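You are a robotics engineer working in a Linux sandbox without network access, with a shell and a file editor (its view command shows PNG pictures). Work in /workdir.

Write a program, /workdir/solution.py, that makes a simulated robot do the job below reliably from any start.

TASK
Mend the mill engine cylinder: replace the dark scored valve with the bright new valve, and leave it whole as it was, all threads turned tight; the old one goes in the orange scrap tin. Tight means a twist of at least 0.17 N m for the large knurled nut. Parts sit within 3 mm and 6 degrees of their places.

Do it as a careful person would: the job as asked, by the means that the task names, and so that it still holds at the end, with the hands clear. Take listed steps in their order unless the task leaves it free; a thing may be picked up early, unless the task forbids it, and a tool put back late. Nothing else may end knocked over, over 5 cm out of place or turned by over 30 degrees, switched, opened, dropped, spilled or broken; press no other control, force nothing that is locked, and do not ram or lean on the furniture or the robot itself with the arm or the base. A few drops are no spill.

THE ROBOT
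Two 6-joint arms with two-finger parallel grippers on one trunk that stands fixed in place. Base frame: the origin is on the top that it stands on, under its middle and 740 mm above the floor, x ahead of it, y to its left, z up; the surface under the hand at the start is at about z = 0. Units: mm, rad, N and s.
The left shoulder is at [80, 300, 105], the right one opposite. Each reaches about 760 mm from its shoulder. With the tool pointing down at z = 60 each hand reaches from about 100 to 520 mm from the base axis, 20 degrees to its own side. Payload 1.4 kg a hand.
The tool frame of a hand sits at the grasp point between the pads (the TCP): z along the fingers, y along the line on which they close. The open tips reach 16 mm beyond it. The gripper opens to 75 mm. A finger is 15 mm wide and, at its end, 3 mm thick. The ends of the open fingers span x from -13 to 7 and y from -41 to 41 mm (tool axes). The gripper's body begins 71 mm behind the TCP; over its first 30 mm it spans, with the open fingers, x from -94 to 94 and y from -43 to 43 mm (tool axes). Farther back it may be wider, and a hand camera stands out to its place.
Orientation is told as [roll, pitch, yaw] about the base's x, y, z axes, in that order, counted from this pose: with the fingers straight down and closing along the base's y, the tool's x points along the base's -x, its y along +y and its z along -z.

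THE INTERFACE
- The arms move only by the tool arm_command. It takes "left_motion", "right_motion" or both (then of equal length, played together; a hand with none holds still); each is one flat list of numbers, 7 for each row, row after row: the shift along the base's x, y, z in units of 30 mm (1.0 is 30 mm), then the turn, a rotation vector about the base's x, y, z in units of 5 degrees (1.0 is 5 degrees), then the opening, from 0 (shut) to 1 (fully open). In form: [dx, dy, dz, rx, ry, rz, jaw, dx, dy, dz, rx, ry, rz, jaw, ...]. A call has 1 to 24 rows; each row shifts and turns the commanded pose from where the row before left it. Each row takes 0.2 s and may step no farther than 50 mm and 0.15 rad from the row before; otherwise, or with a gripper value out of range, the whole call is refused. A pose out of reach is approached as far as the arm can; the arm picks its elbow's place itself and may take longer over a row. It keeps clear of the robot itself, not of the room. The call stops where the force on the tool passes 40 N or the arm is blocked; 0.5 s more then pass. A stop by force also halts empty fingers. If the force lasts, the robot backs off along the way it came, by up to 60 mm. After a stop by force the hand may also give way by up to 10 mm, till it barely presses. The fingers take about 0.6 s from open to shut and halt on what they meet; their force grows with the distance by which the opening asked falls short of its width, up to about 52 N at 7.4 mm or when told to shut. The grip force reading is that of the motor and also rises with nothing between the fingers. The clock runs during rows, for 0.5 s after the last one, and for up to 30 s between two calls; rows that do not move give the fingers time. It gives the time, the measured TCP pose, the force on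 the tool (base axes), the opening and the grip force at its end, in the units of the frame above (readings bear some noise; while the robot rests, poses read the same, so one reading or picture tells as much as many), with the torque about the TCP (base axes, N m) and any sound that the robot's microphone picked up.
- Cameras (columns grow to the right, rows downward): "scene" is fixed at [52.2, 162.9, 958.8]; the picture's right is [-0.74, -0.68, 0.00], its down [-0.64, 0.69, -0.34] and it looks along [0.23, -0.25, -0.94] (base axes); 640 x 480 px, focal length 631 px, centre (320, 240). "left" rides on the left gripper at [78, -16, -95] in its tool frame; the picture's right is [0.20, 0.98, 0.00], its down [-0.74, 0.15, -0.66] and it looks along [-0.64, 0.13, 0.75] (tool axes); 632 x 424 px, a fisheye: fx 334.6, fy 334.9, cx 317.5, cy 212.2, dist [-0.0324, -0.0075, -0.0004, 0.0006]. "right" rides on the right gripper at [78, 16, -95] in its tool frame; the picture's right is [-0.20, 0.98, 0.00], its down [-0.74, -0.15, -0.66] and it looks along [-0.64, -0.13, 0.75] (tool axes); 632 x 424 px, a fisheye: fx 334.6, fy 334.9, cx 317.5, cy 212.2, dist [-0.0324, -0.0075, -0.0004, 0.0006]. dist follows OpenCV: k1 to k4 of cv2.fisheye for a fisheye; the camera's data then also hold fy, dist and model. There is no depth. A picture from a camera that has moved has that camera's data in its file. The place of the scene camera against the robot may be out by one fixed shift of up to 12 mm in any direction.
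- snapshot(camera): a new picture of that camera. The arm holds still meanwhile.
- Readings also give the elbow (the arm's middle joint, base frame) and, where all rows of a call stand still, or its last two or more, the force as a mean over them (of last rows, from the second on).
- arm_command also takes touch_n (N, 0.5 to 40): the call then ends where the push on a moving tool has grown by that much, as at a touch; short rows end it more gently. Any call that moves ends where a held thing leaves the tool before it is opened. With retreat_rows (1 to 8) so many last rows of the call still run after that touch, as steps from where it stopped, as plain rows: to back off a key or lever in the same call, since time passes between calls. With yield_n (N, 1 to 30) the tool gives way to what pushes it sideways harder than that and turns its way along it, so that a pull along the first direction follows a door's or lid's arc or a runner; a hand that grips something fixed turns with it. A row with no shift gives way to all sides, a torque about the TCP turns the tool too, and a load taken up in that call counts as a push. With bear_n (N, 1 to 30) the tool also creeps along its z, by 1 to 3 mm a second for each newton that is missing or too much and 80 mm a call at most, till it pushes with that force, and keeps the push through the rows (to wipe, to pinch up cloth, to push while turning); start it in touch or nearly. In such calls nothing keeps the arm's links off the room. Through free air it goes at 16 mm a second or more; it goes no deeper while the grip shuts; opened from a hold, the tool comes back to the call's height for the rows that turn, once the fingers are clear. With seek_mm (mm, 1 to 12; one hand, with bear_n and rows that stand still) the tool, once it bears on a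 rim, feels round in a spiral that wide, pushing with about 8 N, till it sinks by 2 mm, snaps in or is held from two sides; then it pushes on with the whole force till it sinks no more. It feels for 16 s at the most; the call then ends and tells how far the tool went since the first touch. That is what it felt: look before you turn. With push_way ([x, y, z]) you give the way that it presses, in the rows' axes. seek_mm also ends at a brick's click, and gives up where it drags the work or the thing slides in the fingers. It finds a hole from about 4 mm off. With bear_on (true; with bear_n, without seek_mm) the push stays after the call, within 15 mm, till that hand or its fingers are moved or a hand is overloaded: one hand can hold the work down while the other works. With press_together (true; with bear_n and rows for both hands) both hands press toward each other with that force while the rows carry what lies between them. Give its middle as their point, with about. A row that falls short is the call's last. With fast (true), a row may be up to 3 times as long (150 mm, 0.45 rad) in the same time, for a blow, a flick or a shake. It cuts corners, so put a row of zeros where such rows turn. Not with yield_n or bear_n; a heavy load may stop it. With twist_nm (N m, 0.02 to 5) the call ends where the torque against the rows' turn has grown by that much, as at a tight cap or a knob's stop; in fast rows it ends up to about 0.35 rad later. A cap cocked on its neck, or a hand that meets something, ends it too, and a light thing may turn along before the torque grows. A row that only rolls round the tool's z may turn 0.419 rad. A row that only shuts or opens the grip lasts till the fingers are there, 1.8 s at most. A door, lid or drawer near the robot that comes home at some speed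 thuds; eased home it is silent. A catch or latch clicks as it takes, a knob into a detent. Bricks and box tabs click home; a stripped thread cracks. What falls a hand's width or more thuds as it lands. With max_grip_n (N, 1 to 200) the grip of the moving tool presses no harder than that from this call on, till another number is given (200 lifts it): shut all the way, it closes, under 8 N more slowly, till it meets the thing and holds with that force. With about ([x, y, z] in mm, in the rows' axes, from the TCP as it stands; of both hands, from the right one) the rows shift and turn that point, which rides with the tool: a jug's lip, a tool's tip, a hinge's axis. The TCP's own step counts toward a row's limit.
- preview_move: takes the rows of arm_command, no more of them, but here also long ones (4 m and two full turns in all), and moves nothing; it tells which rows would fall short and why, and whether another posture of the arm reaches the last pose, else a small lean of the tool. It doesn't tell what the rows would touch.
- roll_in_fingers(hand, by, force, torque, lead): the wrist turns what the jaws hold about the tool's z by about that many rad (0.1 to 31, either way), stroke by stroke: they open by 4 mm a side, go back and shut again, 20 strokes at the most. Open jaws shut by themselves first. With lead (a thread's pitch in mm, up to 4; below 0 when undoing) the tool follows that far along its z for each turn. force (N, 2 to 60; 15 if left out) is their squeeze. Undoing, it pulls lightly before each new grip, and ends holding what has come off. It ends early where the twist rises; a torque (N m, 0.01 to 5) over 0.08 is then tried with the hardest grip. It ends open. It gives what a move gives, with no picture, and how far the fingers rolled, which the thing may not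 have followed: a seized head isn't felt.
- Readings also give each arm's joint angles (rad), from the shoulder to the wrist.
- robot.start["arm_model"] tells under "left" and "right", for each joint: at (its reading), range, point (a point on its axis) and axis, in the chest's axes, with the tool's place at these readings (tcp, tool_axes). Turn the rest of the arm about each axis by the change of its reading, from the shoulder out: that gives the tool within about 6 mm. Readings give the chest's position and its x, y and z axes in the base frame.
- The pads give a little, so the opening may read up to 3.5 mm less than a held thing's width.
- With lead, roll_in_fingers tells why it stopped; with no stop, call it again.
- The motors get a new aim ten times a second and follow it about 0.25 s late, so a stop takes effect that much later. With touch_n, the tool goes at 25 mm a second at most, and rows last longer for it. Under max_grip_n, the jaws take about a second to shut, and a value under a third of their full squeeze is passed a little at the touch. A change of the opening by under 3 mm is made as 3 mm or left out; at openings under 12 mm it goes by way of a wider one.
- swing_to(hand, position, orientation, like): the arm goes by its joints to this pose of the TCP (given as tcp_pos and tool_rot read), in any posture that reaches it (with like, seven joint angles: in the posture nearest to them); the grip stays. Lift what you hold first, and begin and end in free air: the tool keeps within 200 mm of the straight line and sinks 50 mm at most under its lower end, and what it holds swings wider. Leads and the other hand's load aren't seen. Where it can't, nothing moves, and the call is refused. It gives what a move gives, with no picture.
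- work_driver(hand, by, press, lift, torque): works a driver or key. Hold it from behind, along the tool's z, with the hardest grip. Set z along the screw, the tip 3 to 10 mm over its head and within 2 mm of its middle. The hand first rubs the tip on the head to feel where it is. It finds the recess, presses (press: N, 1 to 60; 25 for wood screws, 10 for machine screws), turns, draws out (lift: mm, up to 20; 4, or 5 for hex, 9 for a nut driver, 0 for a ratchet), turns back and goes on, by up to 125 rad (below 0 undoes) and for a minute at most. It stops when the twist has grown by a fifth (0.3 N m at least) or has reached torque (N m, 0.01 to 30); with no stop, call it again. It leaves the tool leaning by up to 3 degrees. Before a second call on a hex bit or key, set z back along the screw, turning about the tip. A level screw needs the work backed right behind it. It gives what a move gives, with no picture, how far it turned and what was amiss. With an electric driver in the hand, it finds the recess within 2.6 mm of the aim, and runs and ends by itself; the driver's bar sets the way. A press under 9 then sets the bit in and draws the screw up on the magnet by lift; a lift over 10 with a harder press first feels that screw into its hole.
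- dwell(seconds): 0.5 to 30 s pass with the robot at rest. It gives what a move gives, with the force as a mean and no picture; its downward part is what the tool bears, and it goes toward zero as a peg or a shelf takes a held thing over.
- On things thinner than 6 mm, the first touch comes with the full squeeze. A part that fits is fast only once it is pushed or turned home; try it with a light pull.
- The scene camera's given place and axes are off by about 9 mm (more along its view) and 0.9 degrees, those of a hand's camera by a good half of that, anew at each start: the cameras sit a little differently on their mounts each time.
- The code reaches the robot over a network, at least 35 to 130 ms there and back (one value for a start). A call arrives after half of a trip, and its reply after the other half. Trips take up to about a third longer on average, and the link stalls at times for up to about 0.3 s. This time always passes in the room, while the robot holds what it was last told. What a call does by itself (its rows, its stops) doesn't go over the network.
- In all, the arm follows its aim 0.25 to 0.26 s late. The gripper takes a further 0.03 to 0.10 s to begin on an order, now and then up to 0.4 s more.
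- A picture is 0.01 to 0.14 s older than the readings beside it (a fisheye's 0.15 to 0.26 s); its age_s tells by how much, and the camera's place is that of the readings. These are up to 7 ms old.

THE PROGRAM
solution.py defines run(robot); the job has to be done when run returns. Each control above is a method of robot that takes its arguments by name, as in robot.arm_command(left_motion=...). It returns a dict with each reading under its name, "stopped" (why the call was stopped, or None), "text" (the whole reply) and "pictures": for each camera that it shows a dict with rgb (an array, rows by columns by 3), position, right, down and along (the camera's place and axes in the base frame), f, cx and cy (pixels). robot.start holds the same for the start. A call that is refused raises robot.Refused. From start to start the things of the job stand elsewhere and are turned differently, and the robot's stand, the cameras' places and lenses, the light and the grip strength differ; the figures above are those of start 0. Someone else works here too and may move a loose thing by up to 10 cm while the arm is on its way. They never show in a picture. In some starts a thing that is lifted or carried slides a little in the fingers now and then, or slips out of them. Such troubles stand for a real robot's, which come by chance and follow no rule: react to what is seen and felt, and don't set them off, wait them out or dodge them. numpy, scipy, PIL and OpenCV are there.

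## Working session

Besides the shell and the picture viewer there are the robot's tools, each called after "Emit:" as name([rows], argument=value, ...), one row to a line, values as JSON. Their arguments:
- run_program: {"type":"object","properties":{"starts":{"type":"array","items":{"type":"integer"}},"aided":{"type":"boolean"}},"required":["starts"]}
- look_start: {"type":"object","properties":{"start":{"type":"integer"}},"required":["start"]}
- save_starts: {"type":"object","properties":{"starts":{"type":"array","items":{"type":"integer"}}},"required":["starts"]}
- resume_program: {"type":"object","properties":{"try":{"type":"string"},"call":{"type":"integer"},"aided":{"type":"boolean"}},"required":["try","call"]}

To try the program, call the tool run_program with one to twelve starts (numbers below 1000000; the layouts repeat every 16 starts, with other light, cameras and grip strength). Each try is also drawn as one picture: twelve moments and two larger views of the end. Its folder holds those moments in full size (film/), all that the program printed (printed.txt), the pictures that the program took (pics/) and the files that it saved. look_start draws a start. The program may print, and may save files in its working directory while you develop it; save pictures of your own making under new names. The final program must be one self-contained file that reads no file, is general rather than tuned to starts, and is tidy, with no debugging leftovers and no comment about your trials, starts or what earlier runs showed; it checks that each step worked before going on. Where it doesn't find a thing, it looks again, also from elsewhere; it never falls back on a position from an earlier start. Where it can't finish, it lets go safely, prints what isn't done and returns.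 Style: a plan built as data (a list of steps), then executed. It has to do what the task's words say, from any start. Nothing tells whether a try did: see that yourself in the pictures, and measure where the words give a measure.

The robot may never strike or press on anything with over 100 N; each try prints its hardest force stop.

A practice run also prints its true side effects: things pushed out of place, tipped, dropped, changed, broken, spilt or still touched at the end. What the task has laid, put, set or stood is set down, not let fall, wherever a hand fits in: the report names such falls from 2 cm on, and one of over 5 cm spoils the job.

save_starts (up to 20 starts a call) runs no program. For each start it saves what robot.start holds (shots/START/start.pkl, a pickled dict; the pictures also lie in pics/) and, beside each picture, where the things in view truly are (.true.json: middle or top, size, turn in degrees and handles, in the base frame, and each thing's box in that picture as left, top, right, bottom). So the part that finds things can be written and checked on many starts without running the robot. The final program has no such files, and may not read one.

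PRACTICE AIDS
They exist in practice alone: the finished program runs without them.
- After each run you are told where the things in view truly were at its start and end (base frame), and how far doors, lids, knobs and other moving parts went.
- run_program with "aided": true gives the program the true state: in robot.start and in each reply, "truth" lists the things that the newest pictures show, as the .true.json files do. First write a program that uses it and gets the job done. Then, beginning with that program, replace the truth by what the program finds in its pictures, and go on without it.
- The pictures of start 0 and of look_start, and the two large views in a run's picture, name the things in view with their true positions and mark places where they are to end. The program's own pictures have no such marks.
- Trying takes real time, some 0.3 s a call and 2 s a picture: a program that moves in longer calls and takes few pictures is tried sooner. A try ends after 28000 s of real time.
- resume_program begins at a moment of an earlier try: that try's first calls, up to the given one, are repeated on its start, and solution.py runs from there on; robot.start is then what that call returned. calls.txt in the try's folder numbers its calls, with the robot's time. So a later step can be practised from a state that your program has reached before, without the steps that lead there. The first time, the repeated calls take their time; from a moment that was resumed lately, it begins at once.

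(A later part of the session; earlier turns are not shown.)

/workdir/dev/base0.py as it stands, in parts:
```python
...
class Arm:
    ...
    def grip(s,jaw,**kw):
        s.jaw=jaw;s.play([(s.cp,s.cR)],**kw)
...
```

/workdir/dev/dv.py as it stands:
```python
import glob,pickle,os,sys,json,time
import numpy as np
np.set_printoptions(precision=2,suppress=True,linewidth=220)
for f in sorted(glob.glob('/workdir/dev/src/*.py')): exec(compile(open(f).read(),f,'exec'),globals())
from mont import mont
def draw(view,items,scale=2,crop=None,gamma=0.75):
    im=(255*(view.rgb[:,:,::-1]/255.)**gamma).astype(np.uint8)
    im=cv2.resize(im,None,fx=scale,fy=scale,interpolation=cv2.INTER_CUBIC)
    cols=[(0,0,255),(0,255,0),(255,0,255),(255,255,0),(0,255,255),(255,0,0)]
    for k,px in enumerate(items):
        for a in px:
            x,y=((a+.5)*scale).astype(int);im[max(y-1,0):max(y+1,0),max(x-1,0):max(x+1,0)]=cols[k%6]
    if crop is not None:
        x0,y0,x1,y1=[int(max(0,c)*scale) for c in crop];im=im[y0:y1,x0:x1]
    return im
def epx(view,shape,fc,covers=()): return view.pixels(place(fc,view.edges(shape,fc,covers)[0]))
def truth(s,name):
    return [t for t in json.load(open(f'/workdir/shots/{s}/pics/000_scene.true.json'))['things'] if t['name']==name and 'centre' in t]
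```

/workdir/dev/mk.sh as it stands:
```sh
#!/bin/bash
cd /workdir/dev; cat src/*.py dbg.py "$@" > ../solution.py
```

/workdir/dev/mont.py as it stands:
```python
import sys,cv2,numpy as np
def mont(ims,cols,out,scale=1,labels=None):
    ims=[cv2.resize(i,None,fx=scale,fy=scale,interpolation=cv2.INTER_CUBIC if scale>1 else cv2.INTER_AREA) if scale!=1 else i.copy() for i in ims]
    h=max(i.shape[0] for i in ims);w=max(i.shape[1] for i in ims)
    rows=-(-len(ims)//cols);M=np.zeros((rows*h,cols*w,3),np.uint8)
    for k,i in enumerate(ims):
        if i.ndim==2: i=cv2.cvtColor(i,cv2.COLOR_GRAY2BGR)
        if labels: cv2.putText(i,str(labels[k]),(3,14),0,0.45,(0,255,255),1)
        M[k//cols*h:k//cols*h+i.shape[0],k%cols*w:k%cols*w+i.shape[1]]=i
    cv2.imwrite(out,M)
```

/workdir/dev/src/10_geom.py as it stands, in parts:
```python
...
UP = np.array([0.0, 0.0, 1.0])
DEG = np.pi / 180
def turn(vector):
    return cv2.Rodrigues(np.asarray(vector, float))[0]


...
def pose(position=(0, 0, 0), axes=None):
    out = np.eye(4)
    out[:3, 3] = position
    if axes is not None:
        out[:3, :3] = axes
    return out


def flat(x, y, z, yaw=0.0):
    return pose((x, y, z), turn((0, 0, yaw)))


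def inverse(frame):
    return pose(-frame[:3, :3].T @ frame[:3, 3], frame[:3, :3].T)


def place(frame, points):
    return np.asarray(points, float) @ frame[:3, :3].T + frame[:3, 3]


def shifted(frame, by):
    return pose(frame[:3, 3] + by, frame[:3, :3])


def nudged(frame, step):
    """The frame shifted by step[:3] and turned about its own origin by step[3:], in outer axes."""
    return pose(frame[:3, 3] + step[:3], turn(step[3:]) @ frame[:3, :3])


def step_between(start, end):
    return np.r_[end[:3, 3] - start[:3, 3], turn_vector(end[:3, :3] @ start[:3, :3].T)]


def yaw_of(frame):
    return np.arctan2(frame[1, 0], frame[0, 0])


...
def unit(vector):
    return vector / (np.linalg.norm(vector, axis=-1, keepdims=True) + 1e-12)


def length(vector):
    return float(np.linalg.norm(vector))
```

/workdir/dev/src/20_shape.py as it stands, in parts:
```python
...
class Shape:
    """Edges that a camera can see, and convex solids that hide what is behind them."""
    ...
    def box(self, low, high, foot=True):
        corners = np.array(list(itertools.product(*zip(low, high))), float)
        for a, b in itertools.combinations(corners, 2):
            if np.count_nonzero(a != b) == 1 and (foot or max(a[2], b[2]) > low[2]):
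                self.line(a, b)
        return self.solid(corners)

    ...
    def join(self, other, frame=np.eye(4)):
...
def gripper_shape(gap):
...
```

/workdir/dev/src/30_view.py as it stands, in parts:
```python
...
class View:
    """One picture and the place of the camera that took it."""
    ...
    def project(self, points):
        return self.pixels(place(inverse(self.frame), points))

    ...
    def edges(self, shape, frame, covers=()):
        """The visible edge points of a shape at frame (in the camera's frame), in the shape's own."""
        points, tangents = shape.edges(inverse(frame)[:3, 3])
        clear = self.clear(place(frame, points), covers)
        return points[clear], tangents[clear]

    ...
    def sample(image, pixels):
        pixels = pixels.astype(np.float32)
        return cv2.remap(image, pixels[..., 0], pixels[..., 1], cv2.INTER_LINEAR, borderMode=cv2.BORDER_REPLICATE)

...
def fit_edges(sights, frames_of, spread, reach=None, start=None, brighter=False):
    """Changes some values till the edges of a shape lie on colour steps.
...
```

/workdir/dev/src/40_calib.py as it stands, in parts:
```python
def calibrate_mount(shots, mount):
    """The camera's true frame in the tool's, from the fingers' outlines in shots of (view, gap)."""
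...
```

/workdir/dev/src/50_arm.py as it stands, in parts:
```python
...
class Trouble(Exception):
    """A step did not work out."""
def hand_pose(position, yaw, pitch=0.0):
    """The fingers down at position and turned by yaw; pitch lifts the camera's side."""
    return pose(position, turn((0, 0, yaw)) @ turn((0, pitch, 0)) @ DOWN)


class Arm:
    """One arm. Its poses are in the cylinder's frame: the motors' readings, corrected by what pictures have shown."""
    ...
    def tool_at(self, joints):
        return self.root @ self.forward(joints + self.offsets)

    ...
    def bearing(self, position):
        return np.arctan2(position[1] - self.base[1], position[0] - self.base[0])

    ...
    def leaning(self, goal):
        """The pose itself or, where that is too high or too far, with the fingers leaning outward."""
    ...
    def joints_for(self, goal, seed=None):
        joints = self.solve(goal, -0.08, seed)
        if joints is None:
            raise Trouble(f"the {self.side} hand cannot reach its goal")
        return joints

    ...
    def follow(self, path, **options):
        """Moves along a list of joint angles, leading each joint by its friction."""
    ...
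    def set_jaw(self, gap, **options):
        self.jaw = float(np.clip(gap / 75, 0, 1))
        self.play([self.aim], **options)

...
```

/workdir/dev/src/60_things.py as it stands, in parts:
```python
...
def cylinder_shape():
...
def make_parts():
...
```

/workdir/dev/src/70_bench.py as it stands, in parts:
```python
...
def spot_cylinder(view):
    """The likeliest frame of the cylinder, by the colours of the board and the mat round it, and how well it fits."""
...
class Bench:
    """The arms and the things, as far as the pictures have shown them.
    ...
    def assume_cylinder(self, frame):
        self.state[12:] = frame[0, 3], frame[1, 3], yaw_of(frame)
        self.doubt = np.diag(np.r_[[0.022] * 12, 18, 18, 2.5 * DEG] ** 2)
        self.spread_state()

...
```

```bash
cd /workdir/dev; cat > src/80_moves.py <<'EOF'


# ---------------------------------------------------------------- moving clear of things

UPRIGHTS = (((-48, -32, 24), (48, 32, 126)), ((48, -9, 46), (80, 9, 66)))


def box_distance(points, frame, low, high):
    local = place(inverse(frame), points)
    beyond = np.maximum(low - local, local - np.array(high))
    return np.linalg.norm(np.maximum(beyond, 0), axis=-1) + np.minimum(beyond.max(axis=-1), 0)


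def finger_points(gap):
    rims = np.array([[(6.2, 0, 15.5), (6.2, 3, 15.5), (-6.6, 0, 15.5), (-6.6, 3, 15.5)],
                     [(6.2, 1, -11), (6.2, 7.5, -11), (-30, 1, -11), (-30, 7.5, -11)],
                     [(6.2, 2, -55), (6.2, 24, -50), (-70, 3, -55), (-70, 24, -55)]])
    points = np.vstack([np.linspace(rims[0], rims[1], 4), np.linspace(rims[1], rims[2], 5)[1:]]).reshape(-1, 3)
    return np.vstack([(points + (0, gap / 2, 0)) * (1, side, 1) for side in (-1, 1)])


def body_balls(arm):
    """Balls (x, y, z, radius) that fill the gripper's body, the wrist and the camera."""
    balls = [(x, y, -78, 17) for x in (-78, -55, -32, -9) for y in (-45, -15, 15, 45)]
    balls += [(-44, 0, -120, 40), (-44, 0, -175, 55), (40, 0, -108, 14), (*(arm.mount[:3, 3] + (6, 0, -6)), 22)]
    return np.array(balls, float)


class Room:
    """The boxes that a hand has to keep clear of."""

    def __init__(self, bench, arm, without=()):
        self.arm, origin = arm, np.eye(4)
        self.boxes = [(origin, (-900, -900, -50), (900, 900, 0)), (origin, *BOARD), (origin, *BASE_PLATE)]
        self.boxes += [(origin, *box) for box in UPRIGHTS]
        self.boxes.append((pose((0, 205, 0), turn((-25 * DEG, 0, 0))), (-360, 0, -20), (300, 150, 300)))
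        self.boxes += [(arm.root, (-45, -45, 0), (45, 45, 80)), (arm.root, (-25, -25, 0), (25, 25, 900))]
        for other in bench.arms:
            self.boxes.append((pose(other.base), (-45, -45, 0), (45, 45, 130)))
            if other is not arm:
                self.boxes.append((other.tool, (-100, -65, -230), (100, 65, 16)))
        for part in bench.parts.values():
            if part.frame is not None and not part.fitted and part is not arm.held and part not in without:
                self.boxes.append((part.frame, -part.half, part.half))

    def distance(self, points):
        return np.min([box_distance(points, *box) for box in self.boxes], axis=0)

    def finger_room(self, tool, gap):
        return float(self.distance(place(tool, finger_points(gap))).min())

    def body_room(self, tool):
        balls = body_balls(self.arm)
        return float((self.distance(place(tool, balls[:, :3])) - balls[:, 3]).min())

    def hand_room(self, tool):
        """The room round the hand as it is now, with what it holds."""
        room = min(self.finger_room(tool, self.arm.gap), self.body_room(tool))
        if self.arm.held:
            points = np.array(list(itertools.product((-1, 0, 1), repeat=3))) * self.arm.held.half
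            room = min(room, self.distance(place(tool @ self.arm.grip, points)).min())
        return room


def raised(frame, height):
    return shifted(frame, UP * max(0.0, height - frame[2, 3]))


def travel(bench, arm, goal):
    """Takes the hand to a pose, over whatever is in the way."""
    room, start, routes = Room(bench, arm), arm.tool, []
    ends = room.hand_room(start), room.hand_room(goal)
    for height in (0, 75, 100, 125, 155, 180):
        lift = [raised(start, z) for z in np.linspace(start[2, 3], height, 3)[1:] if z > start[2, 3] + 3]
        drop = [raised(goal, z) for z in np.linspace(height, goal[2, 3], 3)[:-1] if z > goal[2, 3] + 3]
        stops = [arm.leaning(stop) for stop in lift + drop]
        if any(stop is None for stop in stops):
            continue
        path = [arm.joints]
        for stop in stops + [goal]:
            first, last = path[-1], arm.joints_for(stop)
            count = int(np.abs(last - first).max() / 0.09 + 1)
            path += [first + (last - first) * k / count for k in range(1, count + 1)]
        tools, spare = [arm.tool_at(joints) for joints in path], []
        for tool in tools:
            near_ends = [room_there - 3 + 0.25 * length(step_between(tool, end)[:3])
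                         for room_there, end in zip(ends, (start, goal))]
            spare.append(room.hand_room(tool) - min(18.0, *near_ends))
        routes.append((min(spare), path))
        if min(spare) >= 0:
            break
    spare, path = max(routes, key=lambda route: route[0], default=(-99, None))
    if spare < -10:
        raise Trouble(f"the {arm.side} hand has no free way")
    if not arm.follow(path[1:] + path[-1:]):
        raise Trouble(f"the {arm.side} hand was stopped on its way")


def calibrate(bench, arm):
    """Finds how the hand's camera sits, from pictures of the fingers."""
    for distance, height in ((170, 100), (230, 130), (200, 80)):
        spot = hand_pose(arm.pivots[0] * (1, 1, 0) + (distance, 0, height), 0, 25 * DEG)
        travel(bench, arm, arm.root @ spot)
        shots = []
        for gap in (75, 22, 45):
            arm.set_jaw(gap)
            shots.append((arm.snap(), arm.gap))
        mount, agree = calibrate_mount(shots, arm.mount)
        if agree > 0.55:
            arm.mount, arm.calibrated = mount, True
            return
    raise Trouble(f"the {arm.side} camera does not show the fingers")
EOF
cat > dbg.py <<'EOF'


import pickle, time
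np.set_printoptions(precision=2,suppress=True,linewidth=220)
LOG=[];_out=open('log.txt','w');_t0=time.time()
def say(*a): print(*a,file=_out,flush=True)
def dump(): pickle.dump(LOG,open('log.pkl','wb'))
class Spy:
    def __init__(s,robot,n=0): s.r=robot;s.start=robot.start;s.Refused=robot.Refused;s.n=n;s.truth=robot.start.get('truth');s.t=0
    def __getattr__(s,name):
        def call(**kw):
            r=getattr(s.r,name)(**kw);s.n+=1;s.t=r.get('time_s',s.t)
            s.truth=r.get('truth')
            if name=='snapshot': s.pic=r['pictures'][kw['camera']]
            extra=[l for l in r['text'].split('\n') if not l.startswith(('left_','right_','chest','time_s','taken')) and 'joints allow' not in l]
            if extra or r['stopped']: say('   #%d'%s.n,name,r['stopped'],extra)
            return r
        return call
_snap=Arm.snap
def snap(self):
    v=_snap(self)
    LOG.append(dict(n=self.robot.n,side=self.side,pic=self.robot.pic,tool=self.tool,mount=self.mount.copy(),gap=self.gap,joints=self.joints.copy(),offsets=self.offsets.copy(),truth=self.robot.truth,root=self.root.copy()))
    return v
Arm.snap=snap
_look=Bench.look
def look(self,arm):
    b=arm.tool;v=_look(self,arm)
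    LOG[-1].update(tool=arm.tool,root=arm.root.copy(),held=arm.held and arm.held.name,grip=arm.grip,parts={k:(p.frame,p.fitted) for k,p in self.parts.items()})
    say('   look #%d t=%.0f'%(arm.robot.n,arm.robot.t),arm.side[0],'%.2f'%v.agree,'at',arm.tool[:3,3].round(1),'moved',step_between(b,arm.tool)[:3].round(1),(arm.offsets*1e3).round(0),self.state[12:].round(2),*(['held %.2f'%v.held_agree,arm.grip[:3,3].round(1),(arm.grip[:2,2]/DEG).round(1)] if arm.held else []))
    return v
Bench.look=look
def tr(robot,*names):
    return [(t['name'].split()[-1],t['centre'],t.get('yaw'),t.get('tilt')) for t in (robot.truth or []) if 'centre' in t and any(n in t['name'] for n in names)]
def show(A,tag):
    T=A.tool;say('#%d t=%.0f'%(A.robot.n,A.robot.t),tag,'p',T[:3,3],'z',T[:2,2]/DEG,'yaw %.1f'%(np.arctan2(-T[0,1],T[1,1])/DEG),'F',A.force,'T',A.torque,'gap',A.gap,A.grip_force)
EOF
cat > e7.py <<'EOF'
def run(robot):
  robot=Spy(robot)
  try:
    B=Bench(robot);f,sc=spot_cylinder(View(robot.start['pictures']['scene']));B.assume_cylinder(f);say(sc,B.state[12:])
    tv=[t for t in robot.start['truth'] if t['name']=='bright new valve'][0];c=[t for t in robot.start['truth'] if t['name']=='blue valve chest'][0]['centre']
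    p=place(inverse(flat(c[0],c[1],0,-np.pi/2)),tv['centre']);say(tv,p)
    A,R=B.arms;calibrate(B,A)
    travel(B,A,A.leaning(hand_pose((-120,-20,155),0)));v=A.snap();f,sc=spot_cylinder(View(robot.pic));say('hand',sc,f[:2,3],yaw_of(f))
    B.assume_cylinder(f);B.look(A)
    for q,yaw in (((-29,0,152),1.3),((29,0,155),-0.6)):
        travel(B,A,A.leaning(hand_pose(q,yaw)));B.look(A)
    B.parts['new valve'].frame=pose(p)
    for arm in (A,R):
        if arm is R:
            travel(B,A,A.root@hand_pose((230,300,140),0));calibrate(B,R)
            travel(B,R,R.leaning(hand_pose((250,0,140),np.pi)));B.look(R)
        b=arm.bearing(p)
        for h,dy in ((90,0),(45,0),(45,1.5),(45,-1.5)):
            g=arm.leaning(hand_pose(p+(0,0,h),b+dy))
            if g is None or Room(B,arm).hand_room(g)<12: say('skip',h,dy);continue
            travel(B,arm,g);B.look(arm)
    say('real',time.time()-_t0,_t0)
  finally: dump()
EOF
./mk.sh e7.py
```

```text
(no output)
```

Emit:
run_program(starts=[5,7,9,13], aided=true)

```text
start 5: the program ran to its end; ended at 79 s after 43 calls; force stops 0; side effects: none; picture: runs/010_start5/film.png
truly, at the start (base frame, mm): bright new valve middle [197.0, -118.0, 11.0], turned 110.0 degrees; blue valve chest middle [290.0, 75.0, 92.0], turned -90.0 degrees; bright chest plate middle [290.0, 75.0, 107.0], turned -90.0 degrees; large knurled nut middle [290.0, 104.0, 118.0], turned -90.0 degrees; large knurled nut middle [290.0, 46.0, 118.0], turned -90.0 degrees; orange scrap tin top [365.0, -125.0, 16.0], turned -90.0 degrees; orange scrap tin middle [365.0, -125.0, 23.0], turned -90.0 degrees; valve repair board middle [345.0, 75.0, 6.0], turned -90.0 degrees; blue mill cylinder middle [290.0, 75.0, 68.0],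 turned -90.0 degrees; yellow duster middle [329.0, 556.0, 13.0], its own corners [[216.0, 480.0, 1.0], [433.0, 486.0, 1.0], [429.0, 641.0, 1.0], [228.0, 640.0, 1.0]], 40% lying open; valve leaflet middle [613.0, 42.0, 133.0], turned -94.0 degrees
truly, at the end (base frame, mm): bright new valve middle [197.0, -118.0, 11.0], turned 110.0 degrees; blue valve chest middle [290.0, 75.0, 92.0], turned -90.0 degrees; bright chest plate middle [290.0, 75.0, 107.0], turned -90.0 degrees; large knurled nut middle [290.0, 104.0, 118.0], turned -90.0 degrees; large knurled nut middle [290.0, 46.0, 118.0], turned -90.0 degrees; orange scrap tin top [365.0, -125.0, 16.0], turned -90.0 degrees; orange scrap tin middle [365.0, -125.0, 23.0], turned -90.0 degrees; blue mill cylinder middle [290.0, 75.0, 68.0], turned -90.0 degrees; valve repair board middle [345.0, 75.0, 6.0], turned -90.0 degrees; valve leaflet middle [613.0, 42.0, 133.0], turned -94.0 degrees

start 7: the program ran to its end; ended at 70 s after 38 calls; force stops 0; side effects: none; picture: runs/010_start7/film.png
truly, at the start (base frame, mm): bright new valve middle [181.0, -44.0, 9.0], turned 11.0 degrees; blue valve chest middle [290.0, 75.0, 92.0], turned -90.0 degrees; bright chest plate middle [290.0, 75.0, 107.0], turned -90.0 degrees; large knurled nut middle [290.0, 104.0, 118.0], turned -90.0 degrees; large knurled nut middle [290.0, 46.0, 118.0], turned -90.0 degrees; orange scrap tin top [365.0, -125.0, 16.0], turned -90.0 degrees; orange scrap tin middle [365.0, -125.0, 23.0], turned -90.0 degrees; valve repair board middle [345.0, 75.0, 6.0], turned -90.0 degrees; blue mill cylinder middle [290.0, 75.0, 68.0], turned -90.0 degrees; yellow duster middle [329.0, 556.0, 13.0], its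 own corners [[216.0, 480.0, 1.0], [433.0, 486.0, 1.0], [429.0, 641.0, 1.0], [228.0, 640.0, 1.0]], 40% lying open; valve leaflet middle [615.0, 51.0, 133.0], turned -86.0 degrees
truly, at the end (base frame, mm): bright new valve middle [181.0, -44.0, 9.0], turned 11.0 degrees; blue valve chest middle [290.0, 75.0, 92.0], turned -90.0 degrees; bright chest plate middle [290.0, 75.0, 107.0], turned -90.0 degrees; large knurled nut middle [290.0, 104.0, 118.0], turned -90.0 degrees; large knurled nut middle [290.0, 46.0, 118.0], turned -90.0 degrees; orange scrap tin top [365.0, -125.0, 16.0], turned -90.0 degrees; blue mill cylinder middle [290.0, 75.0, 68.0], turned -90.0 degrees; orange scrap tin middle [365.0, -125.0, 23.0], turned -90.0 degrees; valve repair board middle [345.0, 75.0, 6.0], turned -90.0 degrees; valve leaflet middle [615.0, 51.0, 133.0], turned -86.0 degrees

start 9: the program ran to its end; ended at 56 s after 32 calls; force stops 0; side effects: none; picture: runs/010_start9/film.png
truly, at the start (base frame, mm): bright new valve middle [208.0, -19.0, 15.0], turned -138.0 degrees; blue valve chest middle [290.0, 75.0, 92.0], turned -90.0 degrees; bright chest plate middle [290.0, 75.0, 107.0], turned -90.0 degrees; large knurled nut middle [290.0, 104.0, 118.0], turned -90.0 degrees; large knurled nut middle [290.0, 46.0, 118.0], turned -90.0 degrees; orange scrap tin top [357.0, -78.0, 16.0], turned 170.0 degrees; orange scrap tin middle [357.0, -78.0, 23.0], turned 170.0 degrees; valve repair board middle [345.0, 75.0, 6.0], turned -90.0 degrees; blue mill cylinder middle [290.0, 75.0, 68.0], turned -90.0 degrees; yellow duster middle [329.0, 556.0, 13.0], its own corners [[216.0, 480.0, 1.0], [433.0, 486.0, 1.0], [429.0, 641.0, 1.0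], [228.0, 640.0, 1.0]], 40% lying open; valve leaflet middle [617.0, 80.0, 133.0], turned -91.0 degrees
truly, at the end (base frame, mm): bright new valve middle [208.0, -19.0, 15.0], turned -138.0 degrees; blue valve chest middle [290.0, 75.0, 92.0], turned -90.0 degrees; bright chest plate middle [290.0, 75.0, 107.0], turned -90.0 degrees; large knurled nut middle [290.0, 104.0, 118.0], turned -90.0 degrees; large knurled nut middle [290.0, 46.0, 118.0], turned -90.0 degrees; orange scrap tin top [357.0, -78.0, 16.0], turned 170.0 degrees; blue mill cylinder middle [290.0, 75.0, 68.0], turned -90.0 degrees; orange scrap tin middle [357.0, -78.0, 23.0], turned 170.0 degrees; valve repair board middle [345.0, 75.0, 6.0], turned -90.0 degrees; yellow duster middle [329.0, 556.0, 13.0], its own corners [[216.0, 480.0, 1.0], [433.0, 486.0, 1.0], [429.0, 641.0, 1.0], [228.0, 640.0, 1.0]], 40% lying open; valve leaflet middle [617.0, 80.0, 133.0], turned -91.0 degrees

start 13: the program ran to its end; ended at 45 s after 28 calls; force stops 0; side effects: none; picture: runs/010_start13/film.png
truly, at the start (base frame, mm): bright new valve middle [293.0, -31.0, 21.0], turned 78.0 degrees; blue valve chest middle [290.0, 75.0, 92.0], turned -90.0 degrees; bright chest plate middle [290.0, 75.0, 107.0], turned -90.0 degrees; large knurled nut middle [290.0, 104.0, 118.0], turned -90.0 degrees; large knurled nut middle [290.0, 46.0, 118.0], turned -90.0 degrees; orange scrap tin top [365.0, -125.0, 16.0], turned -90.0 degrees; orange scrap tin middle [365.0, -125.0, 23.0], turned -90.0 degrees; valve repair board middle [345.0, 75.0, 6.0], turned -90.0 degrees; blue mill cylinder middle [290.0, 75.0, 68.0], turned -90.0 degrees; yellow duster middle [329.0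, 556.0, 13.0], its own corners [[216.0, 480.0, 1.0], [433.0, 486.0, 1.0], [429.0, 641.0, 1.0], [228.0, 640.0, 1.0]], 40% lying open; valve leaflet middle [621.0, 96.0, 133.0], turned -91.0 degrees
truly, at the end (base frame, mm): bright new valve middle [293.0, -31.0, 21.0], turned 78.0 degrees; blue valve chest middle [290.0, 75.0, 92.0], turned -90.0 degrees; bright chest plate middle [290.0, 75.0, 107.0], turned -90.0 degrees; large knurled nut middle [290.0, 104.0, 118.0], turned -90.0 degrees; large knurled nut middle [290.0, 46.0, 118.0], turned -90.0 degrees; orange scrap tin top [365.0, -125.0, 16.0], turned -90.0 degrees; orange scrap tin middle [365.0, -125.0, 23.0], turned -90.0 degrees; blue mill cylinder middle [290.0, 75.0, 68.0], turned -90.0 degrees; valve repair board middle [345.0, 75.0, 6.0], turned -90.0 degrees; yellow duster middle [329.0, 556.0, 13.0], its own corners [[216.0, 480.0, 1.0], [433.0, 486.0, 1.0], [429.0, 641.0, 1.0], [228.0, 640.0, 1.0]], 40% lying open; valve leaflet middle [621.0, 96.0, 133.0], turned -91.0 degrees
```

```bash
cd /workdir; for d in runs/010*; do echo $d; cut -c1-200 $d/log.txt; done
```

```text
runs/010_start13
1.2564022429745085 [296.    90.    -1.57]
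{'name': 'bright new valve', 'centre': [293.0, -31.0, 21.0], 'size': [24.0, 22.0, 17.0], 'yaw': 78.0, 'tilt': 0, 'foot_top_z': [12.0, 29.0]} [106.   3.  21.]
hand 0.7234043057663126 [302.  66.] -1.5184364492350666
   look #10 t=11 l 0.75 at [-140.   -12.6  157.3] moved [6.2 5.9 1.4] [-5.  4. -6. 39. -2.  5.] [287.23  76.48  -1.53]
   look #12 t=17 l 0.69 at [-33.8   2.4 152.2] moved [-2.3  3.4 -0.9] [-13.  14. -15.  33.  -6. -35.] [287.97  74.79  -1.56]
   look #14 t=23 l 0.63 at [ 28.1  -0.4 154.5] moved [ 1.2  0.7 -0.4] [-12.  16. -16.  34.  -4. -48.] [287.95  75.49  -1.57]
   look #16 t=27 l 0.73 at [102.8   3.1 109.2] moved [-1.5  1.1  1.1] [-14.  11. -11.  36.  -1. -50.] [287.18  76.13  -1.57]
   look #18 t=29 l 0.58 at [105.8   3.3  67. ] moved [-0.1  0.8 -0.3] [-14.  10. -10.  35.   2. -49.] [286.79  76.55  -1.57]
skip 45 1.5
skip 45 -1.5
   look #28 t=44 r 0.69 at [247.4  -3.6 141.4] moved [-2.7 -2.9  1.5] [33. -0. -2. -3. 32.  0.] [288.22  77.82  -1.56]
skip 90 0
skip 45 0
skip 45 1.5
skip 45 -1.5
real 57.516950607299805 1798209927.9878328
runs/010_start5
0.8802562216868858 [302.    54.    -1.57]
{'name': 'bright new valve', 'centre': [197.0, -118.0, 11.0], 'size': [24.0, 22.0, 17.0], 'yaw': 110.0, 'tilt': 90, 'foot_top_z': [0.0, 22.0]} [193. -93.  11.]
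hand 0.6593635427863943 [290.  84.] -1.5707963267948968
   look #10 t=12 l 0.77 at [-98.8 -10.3 156.3] moved [-9.6 -1.6  2. ] [-4. -6. -3. 10. -7.  1.] [289.59  75.4   -1.57]
   look #12 t=19 l 0.68 at [-27.4  -1.7 150.5] moved [ 0.7  0.3 -1.9] [ -2.  17. -27.   4.  -7.   6.] [294.72  71.25  -1.57]
   look #14 t=24 l 0.75 at [ 30.2  -0.7 150.2] moved [-0.6  0.4 -1.9] [ -4.  22. -25.   6.  -7.  -1.] [294.74  71.34  -1.58]
   look #16 t=29 l 0.78 at [192.4 -91.3  95.2] moved [ 0.5  2.1 -1.4] [ -3.  27. -28.   8.  -2. -13.] [295.44  71.18  -1.58]
   look #18 t=30 l 0.81 at [191.5 -92.9  59.4] moved [0.2 1.4 1.3] [ -5.  24. -29.   8.  -0. -15.] [295.49  71.36  -1.59]
   look #20 t=35 l 0.52 at [193.6 -96.5  52.9] moved [-0.1 -2.5  0.6] [ -1.  21. -25.  10.  -4. -16.] [295.18  71.75  -1.58]
   look #23 t=42 l 0.00 at [189.9 -94.8  52.5] moved [0. 0. 0.] [ -1.  21. -25.  10.  -4. -16.] [295.18  71.75  -1.58]
   look #34 t=63 r 0.74 at [250.3   3.8 140.4] moved [0.8 3.8 1.9] [ 19.  -4.   3.  -6.  45. -16.] [294.94  71.4   -1.59]
   look #36 t=66 r 0.73 at [190.8 -90.  100.2] moved [-1.8  3.5 -1. ] [ 16.  17. -13.  -3.  51. -26.] [295.19  71.18  -1.58]
   look #38 t=68 r 0.65 at [192.6 -91.7  54.6] moved [ 0.3 -0.   0.5] [ 16.  17. -15.   1.  53. -27.] [295.09  70.98  -1.59]
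   look #40 t=71 r 0.59 at [197.4 -92.7  57.1] moved [ 4.9 -0.6  0.6] [ 22. -17.  11.   1.  49.  -7.] [292.74  69.5   -1.6 ]
   look #43 t=79 r 0.61 at [192.6 -94.   56.1] moved [-1.3  0.2 -0.6] [ 23. -13.  10.  -8.  49. -14.] [293.25  69.81  -1.59]
real 95.69590163230896 1798209930.2057211
runs/010_start7
0.9226263172796376 [284.    72.    -1.57]
{'name': 'bright new valve', 'centre': [181.0, -44.0, 9.0], 'size': [24.0, 22.0, 17.0], 'yaw': 11.0, 'tilt': 180, 'foot_top_z': [0.0, 17.0]} [ 119. -109.    9.]
hand 0.6494077640317875 [284.  60.] -1.5707963267948968
   look #10 t=12 l 0.66 at [-116.1  -23.8  158.2] moved [15.3 -4.7  3. ] [ 9. -3. -4. -6. 46. -2.] [293.87  78.06  -1.57]
   look #12 t=19 l 0.69 at [-27.1  -3.  149.7] moved [ 1.7 -0.6 -0.6] [ 13.   7. -15. -11.  42.  -3.] [296.45  76.17  -1.57]
   look #14 t=24 l 0.77 at [ 28.7   1.5 157.3] moved [-0.6  0.5 -1.4] [ 11.  13. -16. -11.  45.  -3.] [297.25  75.76  -1.57]
   look #16 t=29 l 0.66 at [ 120.8 -106.4   96.4] moved [-0.4  3.8 -1. ] [  6.  17. -17. -10.  54.  -9.] [297.59  75.9   -1.58]
   look #18 t=30 l 0.62 at [ 118.9 -107.8   52.7] moved [-1.   0.8  0.2] [  3.  14. -13. -12.  53.  -8.] [297.37  76.08  -1.57]
skip 45 1.5
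   look #20 t=34 l 0.00 at [ 120.  -111.3   51.5] moved [0. 0. 0.] [  3.  14. -13. -12.  53.  -8.] [297.37  76.08  -1.57]
   look #31 t=55 r 0.64 at [236.    9.6 145.5] moved [-14.1   9.3   5.3] [ 43.  -6. -14. -41.  36.  -4.] [296.99  75.28  -1.58]
   look #33 t=58 r 0.59 at [ 117.6 -105.7   95.7] moved [-1.6  1.8 -2.1] [ 37.   3. -18. -53.  38. -20.] [298.56  76.57  -1.57]
skip 45 0
   look #35 t=62 r 0.58 at [ 118.3 -110.6   53.2] moved [ 0.2 -1.2  0.3] [ 38.  10. -26. -44.  39. -17.] [299.23  77.37  -1.57]
   look #38 t=70 r 0.54 at [ 119.  -112.3   54.9] moved [-0.4 -3.6  1.6] [ 46.   3. -25. -42.  34. -25.] [299.46  77.53  -1.57]
real 87.02291584014893 1798209931.9692397
runs/010_start9
1.2889419293227886 [284.    30.    -1.57]
{'name': 'bright new valve', 'centre': [208.0, -19.0, 15.0], 'size': [24.0, 22.0, 17.0], 'yaw': -138.0, 'tilt': 31, 'foot_top_z': [-1.0, 30.0]} [ 94. -82.  15.]
hand 0.7150597774621212 [296.  66.] -1.6755160819145563
   look #10 t=12 l 0.62 at [-78.6 -28.8 153.7] moved [ 1.  12.  -0.4] [ 10.   2.  -1.  13. -14. -13.] [283.64  67.75  -1.62]
   look #12 t=18 l 0.70 at [-26.4  -2.2 150.5] moved [ 3.2 -0.4  0.2] [ 16.   2.  -2.  10. -16.  13.] [283.64  67.59  -1.6 ]
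   look #14 t=24 l 0.76 at [ 28.8  -2.9 153. ] moved [ 0.7 -2.1 -1.5] [ 22.  16. -15.  12. -14.  23.] [285.58  64.98  -1.6 ]
   look #16 t=29 l 0.64 at [ 91.9 -80.3 104.8] moved [-2.2  1.3  0.7] [ 19.  12.  -9.  18. -11.  21.] [284.88  65.72  -1.6 ]
   look #18 t=30 l 0.56 at [ 94.3 -79.5  57.3] moved [ 0.   2.1 -1.1] [ 14.  15.  -9.  13. -10.  19.] [285.03  65.55  -1.6 ]
skip 45 1.5
skip 45 -1.5
   look #28 t=47 r 0.72 at [257.6 -16.7 141.7] moved [  6.4 -15.6   2.5] [ 14.   4. -11. -19.  39.  60.] [295.17  74.47  -1.56]
   look #30 t=50 r 0.68 at [100.4 -84.  103.6] moved [ 5.1 -1.3 -1.2] [ 15. -23.  31. -33.  38.  60.] [293.36  73.24  -1.57]
skip 45 0
   look #32 t=55 r 0.62 at [ 93.4 -83.3  59.5] moved [-0.5  0.2 -0.6] [ 12. -17.  25. -32.  35.  64.] [293.72  73.64  -1.56]
skip 45 -1.5
real 72.35988903045654 1798209923.0022845
```

```bash
cd /workdir/dev
cat > lv.py <<'EOF'
from dv import *
def last(k=-1): return sorted(glob.glob('/workdir/runs/*'))[k]
def load(d): return pickle.load(open((d if '/' in d else '/workdir/runs/'+d)+'/log.pkl','rb'))
def mkview(l):
    v=View(l['pic'])
    if l['side']!='scene': v.frame=l['tool']@l['mount'];v.covers=[(gripper_shape(l['gap']),inverse(l['mount']),1.5)]
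    return v
def marks(l):
    v=mkview(l);P=make_parts();sh=cylinder_shape();out=[];cov=[]
    if 'parts' not in l: return []
    for k,(f,fitted) in l['parts'].items():
        if k==l['held']: fc=inverse(l['mount'])@l['grip'];out.append(epx(v,P[k].shape,fc));cov=[(P[k].shape,fc,1.5)]
        elif fitted: sh.join(P[k].shape,f)
        elif f is not None: out.append(epx(v,P[k].shape,inverse(v.frame)@f))
    return [epx(v,sh,inverse(v.frame),cov)]+([np.vstack(out)] if out else [])
if __name__=='__main__':
    L=load(last() if sys.argv[1]=='-' else sys.argv[1]);ns=[int(x) for x in sys.argv[2].split(',')]
    sc=float(sys.argv[3]) if len(sys.argv)>3 else 1
    crop=[int(x) for x in sys.argv[4].split(',')] if len(sys.argv)>4 and sys.argv[4]!='-' else (0,0,640,480)
    S=[min(L,key=lambda l:abs(l['n']-n)) for n in ns]
    ims=[draw(mkview(l),marks(l) if len(sys.argv)<6 else [],sc,crop) for l in S]
    mont(ims,max(1,min(len(ims),1550//ims[0].shape[1])),'/tmp/a.png',1,[l['n'] for l in S])
EOF
cat > c3.py <<'EOF'
from lv import *
ims=[];lab=[]
for s in (5,7,9,13):
    for l in load(f'010_start{s}'):
        if 'parts' in l and l['parts']['new valve'][0] is not None and length(l['tool'][:2,3]-l['parts']['new valve'][0][:2,3])<15:
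            v=mkview(l);x,y=v.project(l['parts']['new valve'][0][:3,3]);ims.append(draw(v,[],2.5,(x-50,y-50,x+50,y+50),1));lab.append(f"{s}:{l['n']}")
mont(ims,6,'/tmp/b.png',1,lab)
EOF
python c3.py; python lv.py 010_start5 10,20,23,40 1.1
```

```text
(no output)
```

View /tmp/b.png

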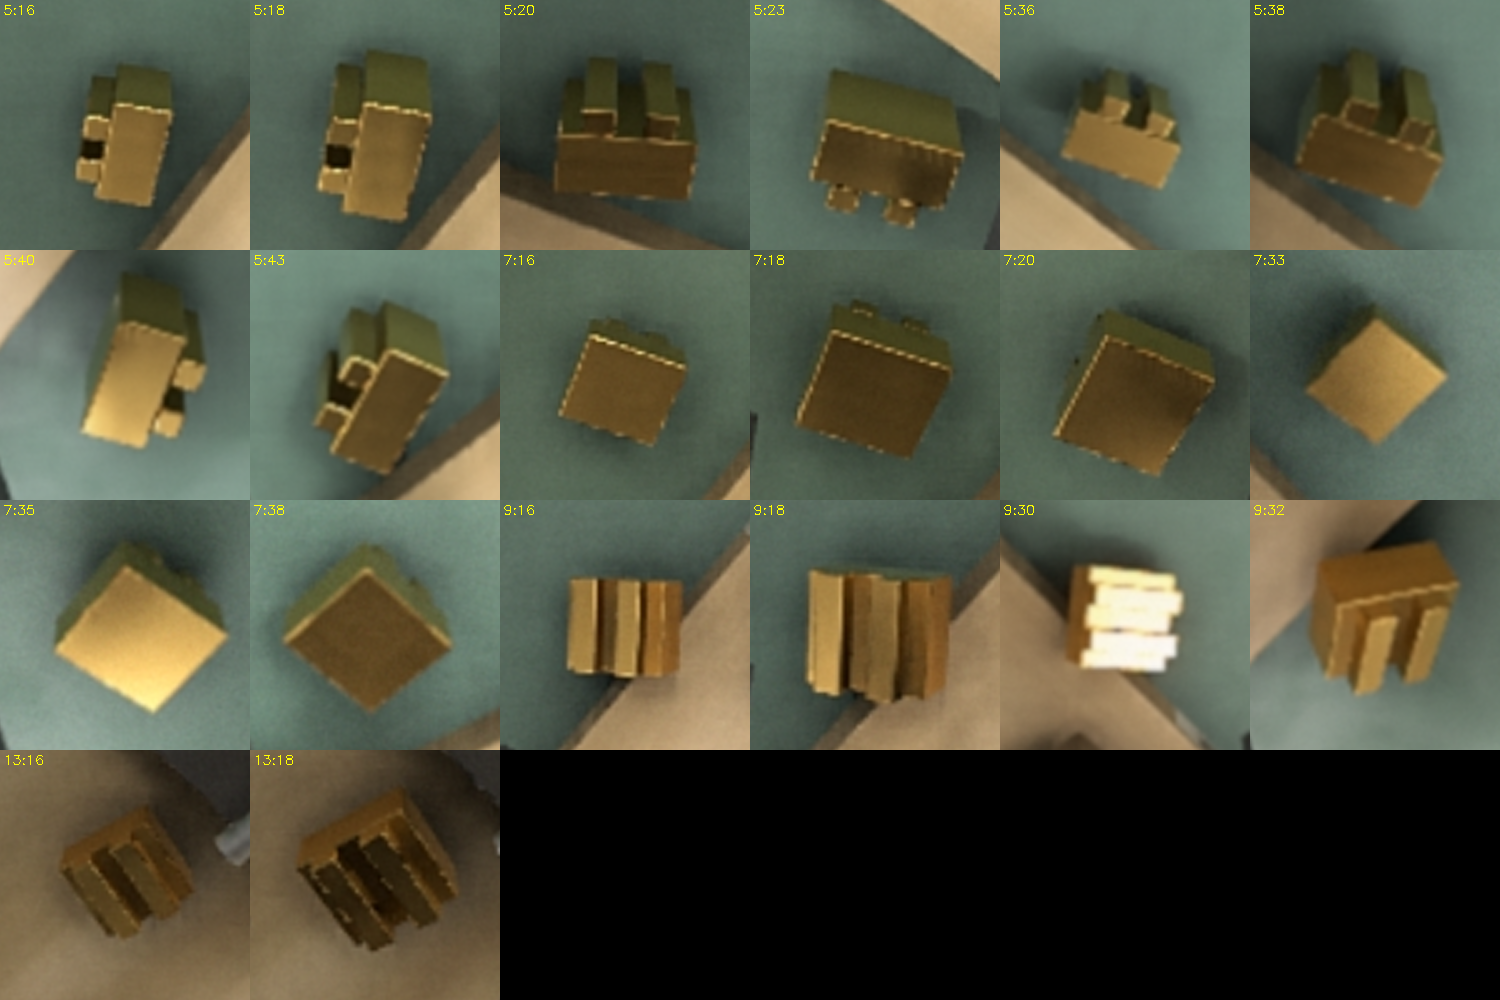

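View /tmp/a.png

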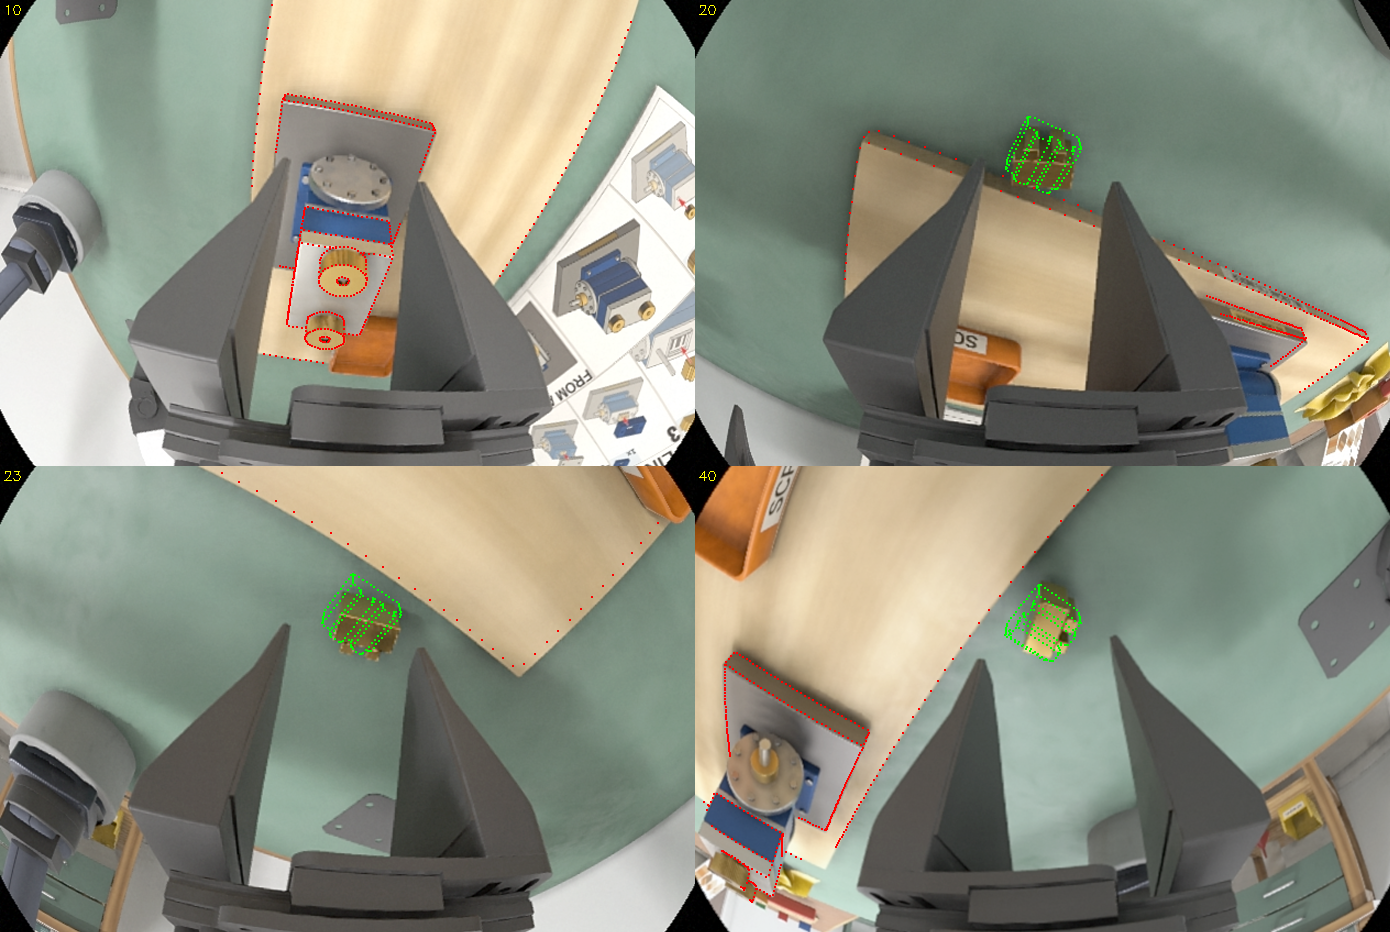

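```bash
cd /workdir/dev; cat > src/65_pose.py <<'EOF'


# ---------------------------------------------------------------- how a loose part lies


def edge_maps(view, centre, size, blur):
    """For eight directions, how much each pixel of a patch looks like an edge that runs that way."""
    patch = view.sample(view.ink, np.stack(np.meshgrid(*[np.arange(-size, size + 1)] * 2), axis=-1) + centre)
    right, down = cv2.Sobel(patch, -1, 1, 0) / 4, cv2.Sobel(patch, -1, 0, 1) / 4
    maps = []
    for angle in np.arange(8) * np.pi / 8:
        across, along = (np.sqrt(((right * np.cos(a) + down * np.sin(a)) ** 2).mean(axis=2))
                         for a in (angle, angle + np.pi / 2))
        strength = np.clip((across - 1.2 * along - 0.015) / 0.11, 0, 1).astype(np.float32)
        maps.append(cv2.GaussianBlur(cv2.dilate(strength, np.ones((3, 3))) if blur > 1 else strength, (0, 0), blur))
    return np.array(maps)


class Patch:
    """The part of a picture round a point, for trying out many poses of a shape."""

    def __init__(self, view, position, radius, slack, blur):
        self.view, self.back = view, inverse(view.frame)
        self.scale = view.focal[0] / length(place(self.back, position))
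        self.centre, self.slack = view.project(position).round(), int(slack * self.scale)
        self.size = int(1.5 * radius * self.scale) + self.slack + 8
        self.maps = edge_maps(view, self.centre, self.size, blur)
        self.windows = np.lib.stride_tricks.sliding_window_view(self.maps, (2 * self.slack + 1,) * 2, axis=(1, 2))

    def support(self, shape, frame):
        """How many millimetres of the shape's edges are borne out, less those that aren't, and at what shift."""
        seen = self.back @ frame
        points, tangents = self.view.edges(shape, seen)
        if len(points) < 4:
            return 0.0, np.zeros(3)
        pixels, normals = self.view.across(seen, points, tangents)
        weights = shape.spacing * np.linalg.norm(np.cross(unit(points - inverse(seen)[:3, 3]), tangents), axis=1)
        way = np.round(np.arctan2(normals[:, 1], normals[:, 0]) * 8 / np.pi).astype(int) % 8
        column, row = np.clip(np.round(pixels - self.centre) + self.size - self.slack, 0,
                              2 * (self.size - self.slack)).astype(int).T
        scores = np.tensordot(weights, self.windows[way, row, column], 1) - 0.3 * weights.sum()
        at = np.unravel_index(scores.argmax(), scores.shape)
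        rays = self.view.rays([self.centre, self.centre + np.array(at[::-1]) - self.slack])
        return float(scores[at]), (rays[1] - rays[0]) * length(seen[:3, 3])
EOF
cat > c4.py <<'EOF'
from lv import *
def vshape(p):
    shape = Shape(1.5);hb,r0,r1,ry=p
    half = [(12, -8.5), (12, hb), (r1, hb), (r1, 8.5), (r0, 8.5), (r0, hb)]
    profile = half + [(-x, z) for x, z in half[::-1]]
    shape.box((-12,-11,-8.5),(12,11,hb)).box((r0,-ry,hb),(r1,ry,8.5)).box((-r1,-ry,hb),(-r0,ry,8.5))
    return shape
data=[]
for s,R in ((5,turn((np.pi/2,0,0))),(7,turn((np.pi,0,0))),(13,np.eye(3))):
    for l in load(f'010_start{s}'):
        if 'parts' in l and l['parts']['new valve'][0] is not None and length(l['tool'][:2,3]-l['parts']['new valve'][0][:2,3])<15:
            v=mkview(l);p=l['parts']['new valve'][0][:3,3];P=Patch(v,p,17,8,1.2);sh=vshape((3,3,7.5,11))
            c=[(P.support(sh,pose(p,turn((0,0,a))@R)),a) for a in np.arange(0,360,6)*DEG];(sc,d),a=max(c,key=lambda c:c[0][0])
            f=pose(p+d,turn((0,0,a))@R);fit=fit_edges([(v,functools.partial(v.edges,sh))],lambda x:[inverse(v.frame)@nudged(f,x)],[2,2,2,DEG,DEG,4*DEG])
            f=nudged(f,fit.values);data.append((v,f,s,l['n']));print(s,l['n'],round(sc),(f[:3,3]-p).round(1),'%.1f'%(yaw_of(f)/DEG-90),round(fit.agree,2))
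def total(p):
    sh=vshape(p);t=0
    for v,f,s,n in data:
        fit=fit_edges([(v,functools.partial(v.edges,sh))],lambda x:[inverse(v.frame)@nudged(f,x)],[2,2,2,DEG,DEG,4*DEG],3);t+=fit.agree
    return t/len(data)
p=np.array([3,3,7.5,11.])
for it in range(2):
    for k in range(4):
        c=[(total(p+np.eye(4)[k]*d),d) for d in (-1,-.6,-.3,0,.3,.6,1)];p[k]+=max(c)[1];print(k,p,np.round([x[0] for x in c],3))
ims=[];sh=vshape(p)
for v,f,s,n in data:
    x,y=v.project(f[:3,3]);ims.append(draw(v,[epx(v,sh,inverse(v.frame)@f)],3.5,(x-40,y-40,x+40,y+40)))
mont(ims,5,'/tmp/a.png')
EOF
python c4.py
```

```text
5 16 148 [ 1.8 -0.2 -0.1] -70.1 0.76
5 18 147 [ 2.2  0.3 -1.1] -69.7 0.72
5 20 135 [ 0.5 -0.3  0.5] -69.3 0.59
5 23 105 [ 2.9 -2.8  0.8] -70.4 0.68
5 36 103 [ 0.7  0.  -1.5] -72.3 0.55
5 38 119 [ 0.4  0.5 -3. ] -70.3 0.6
5 40 111 [ 4.2 -1.1 -1.1] -70.3 0.7
5 43 128 [ 2.4  1.9 -3.6] -69.0 0.7
7 16 100 [ 0.7 -1.   1.7] -78.3 0.63
7 18 102 [ 1.  -0.5 -2. ] 12.1 0.68
7 20 106 [ 2.  -0.9  0.2] 12.1 0.71
7 33 93 [ 1.3 -0.4 -1.7] -169.0 0.64
7 35 89 [ 2.4 -0.9 -0.7] -169.1 0.68
7 38 92 [ 1.9 -0.6 -3.1] -167.3 0.62
13 16 147 [ 0.7  0.6 -1.9] 78.6 0.55
13 18 165 [ 0.6  0.9 -3. ] 77.9 0.67
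0 [ 3.3  3.   7.5 11. ] [0.6  0.62 0.64 0.66 0.67 0.67 0.65]
1 [ 3.3  2.4  7.5 11. ] [0.66 0.68 0.68 0.67 0.66 0.65 0.64]
2 [ 3.3  2.4  8.1 11. ] [0.64 0.65 0.66 0.68 0.69 0.69 0.67]
3 [ 3.3  2.4  8.1 10.4] [0.68 0.69 0.69 0.69 0.68 0.67 0.64]
0 [ 3.3  2.4  8.1 10.4] [0.65 0.67 0.69 0.69 0.69 0.68 0.65]
1 [ 3.3  2.7  8.1 10.4] [0.66 0.67 0.69 0.69 0.7  0.68 0.67]
2 [ 3.3  2.7  8.1 10.4] [0.66 0.68 0.69 0.7  0.68 0.67 0.65]
3 [ 3.3  2.7  8.1 10.4] [0.68 0.68 0.69 0.7  0.69 0.69 0.68]
```

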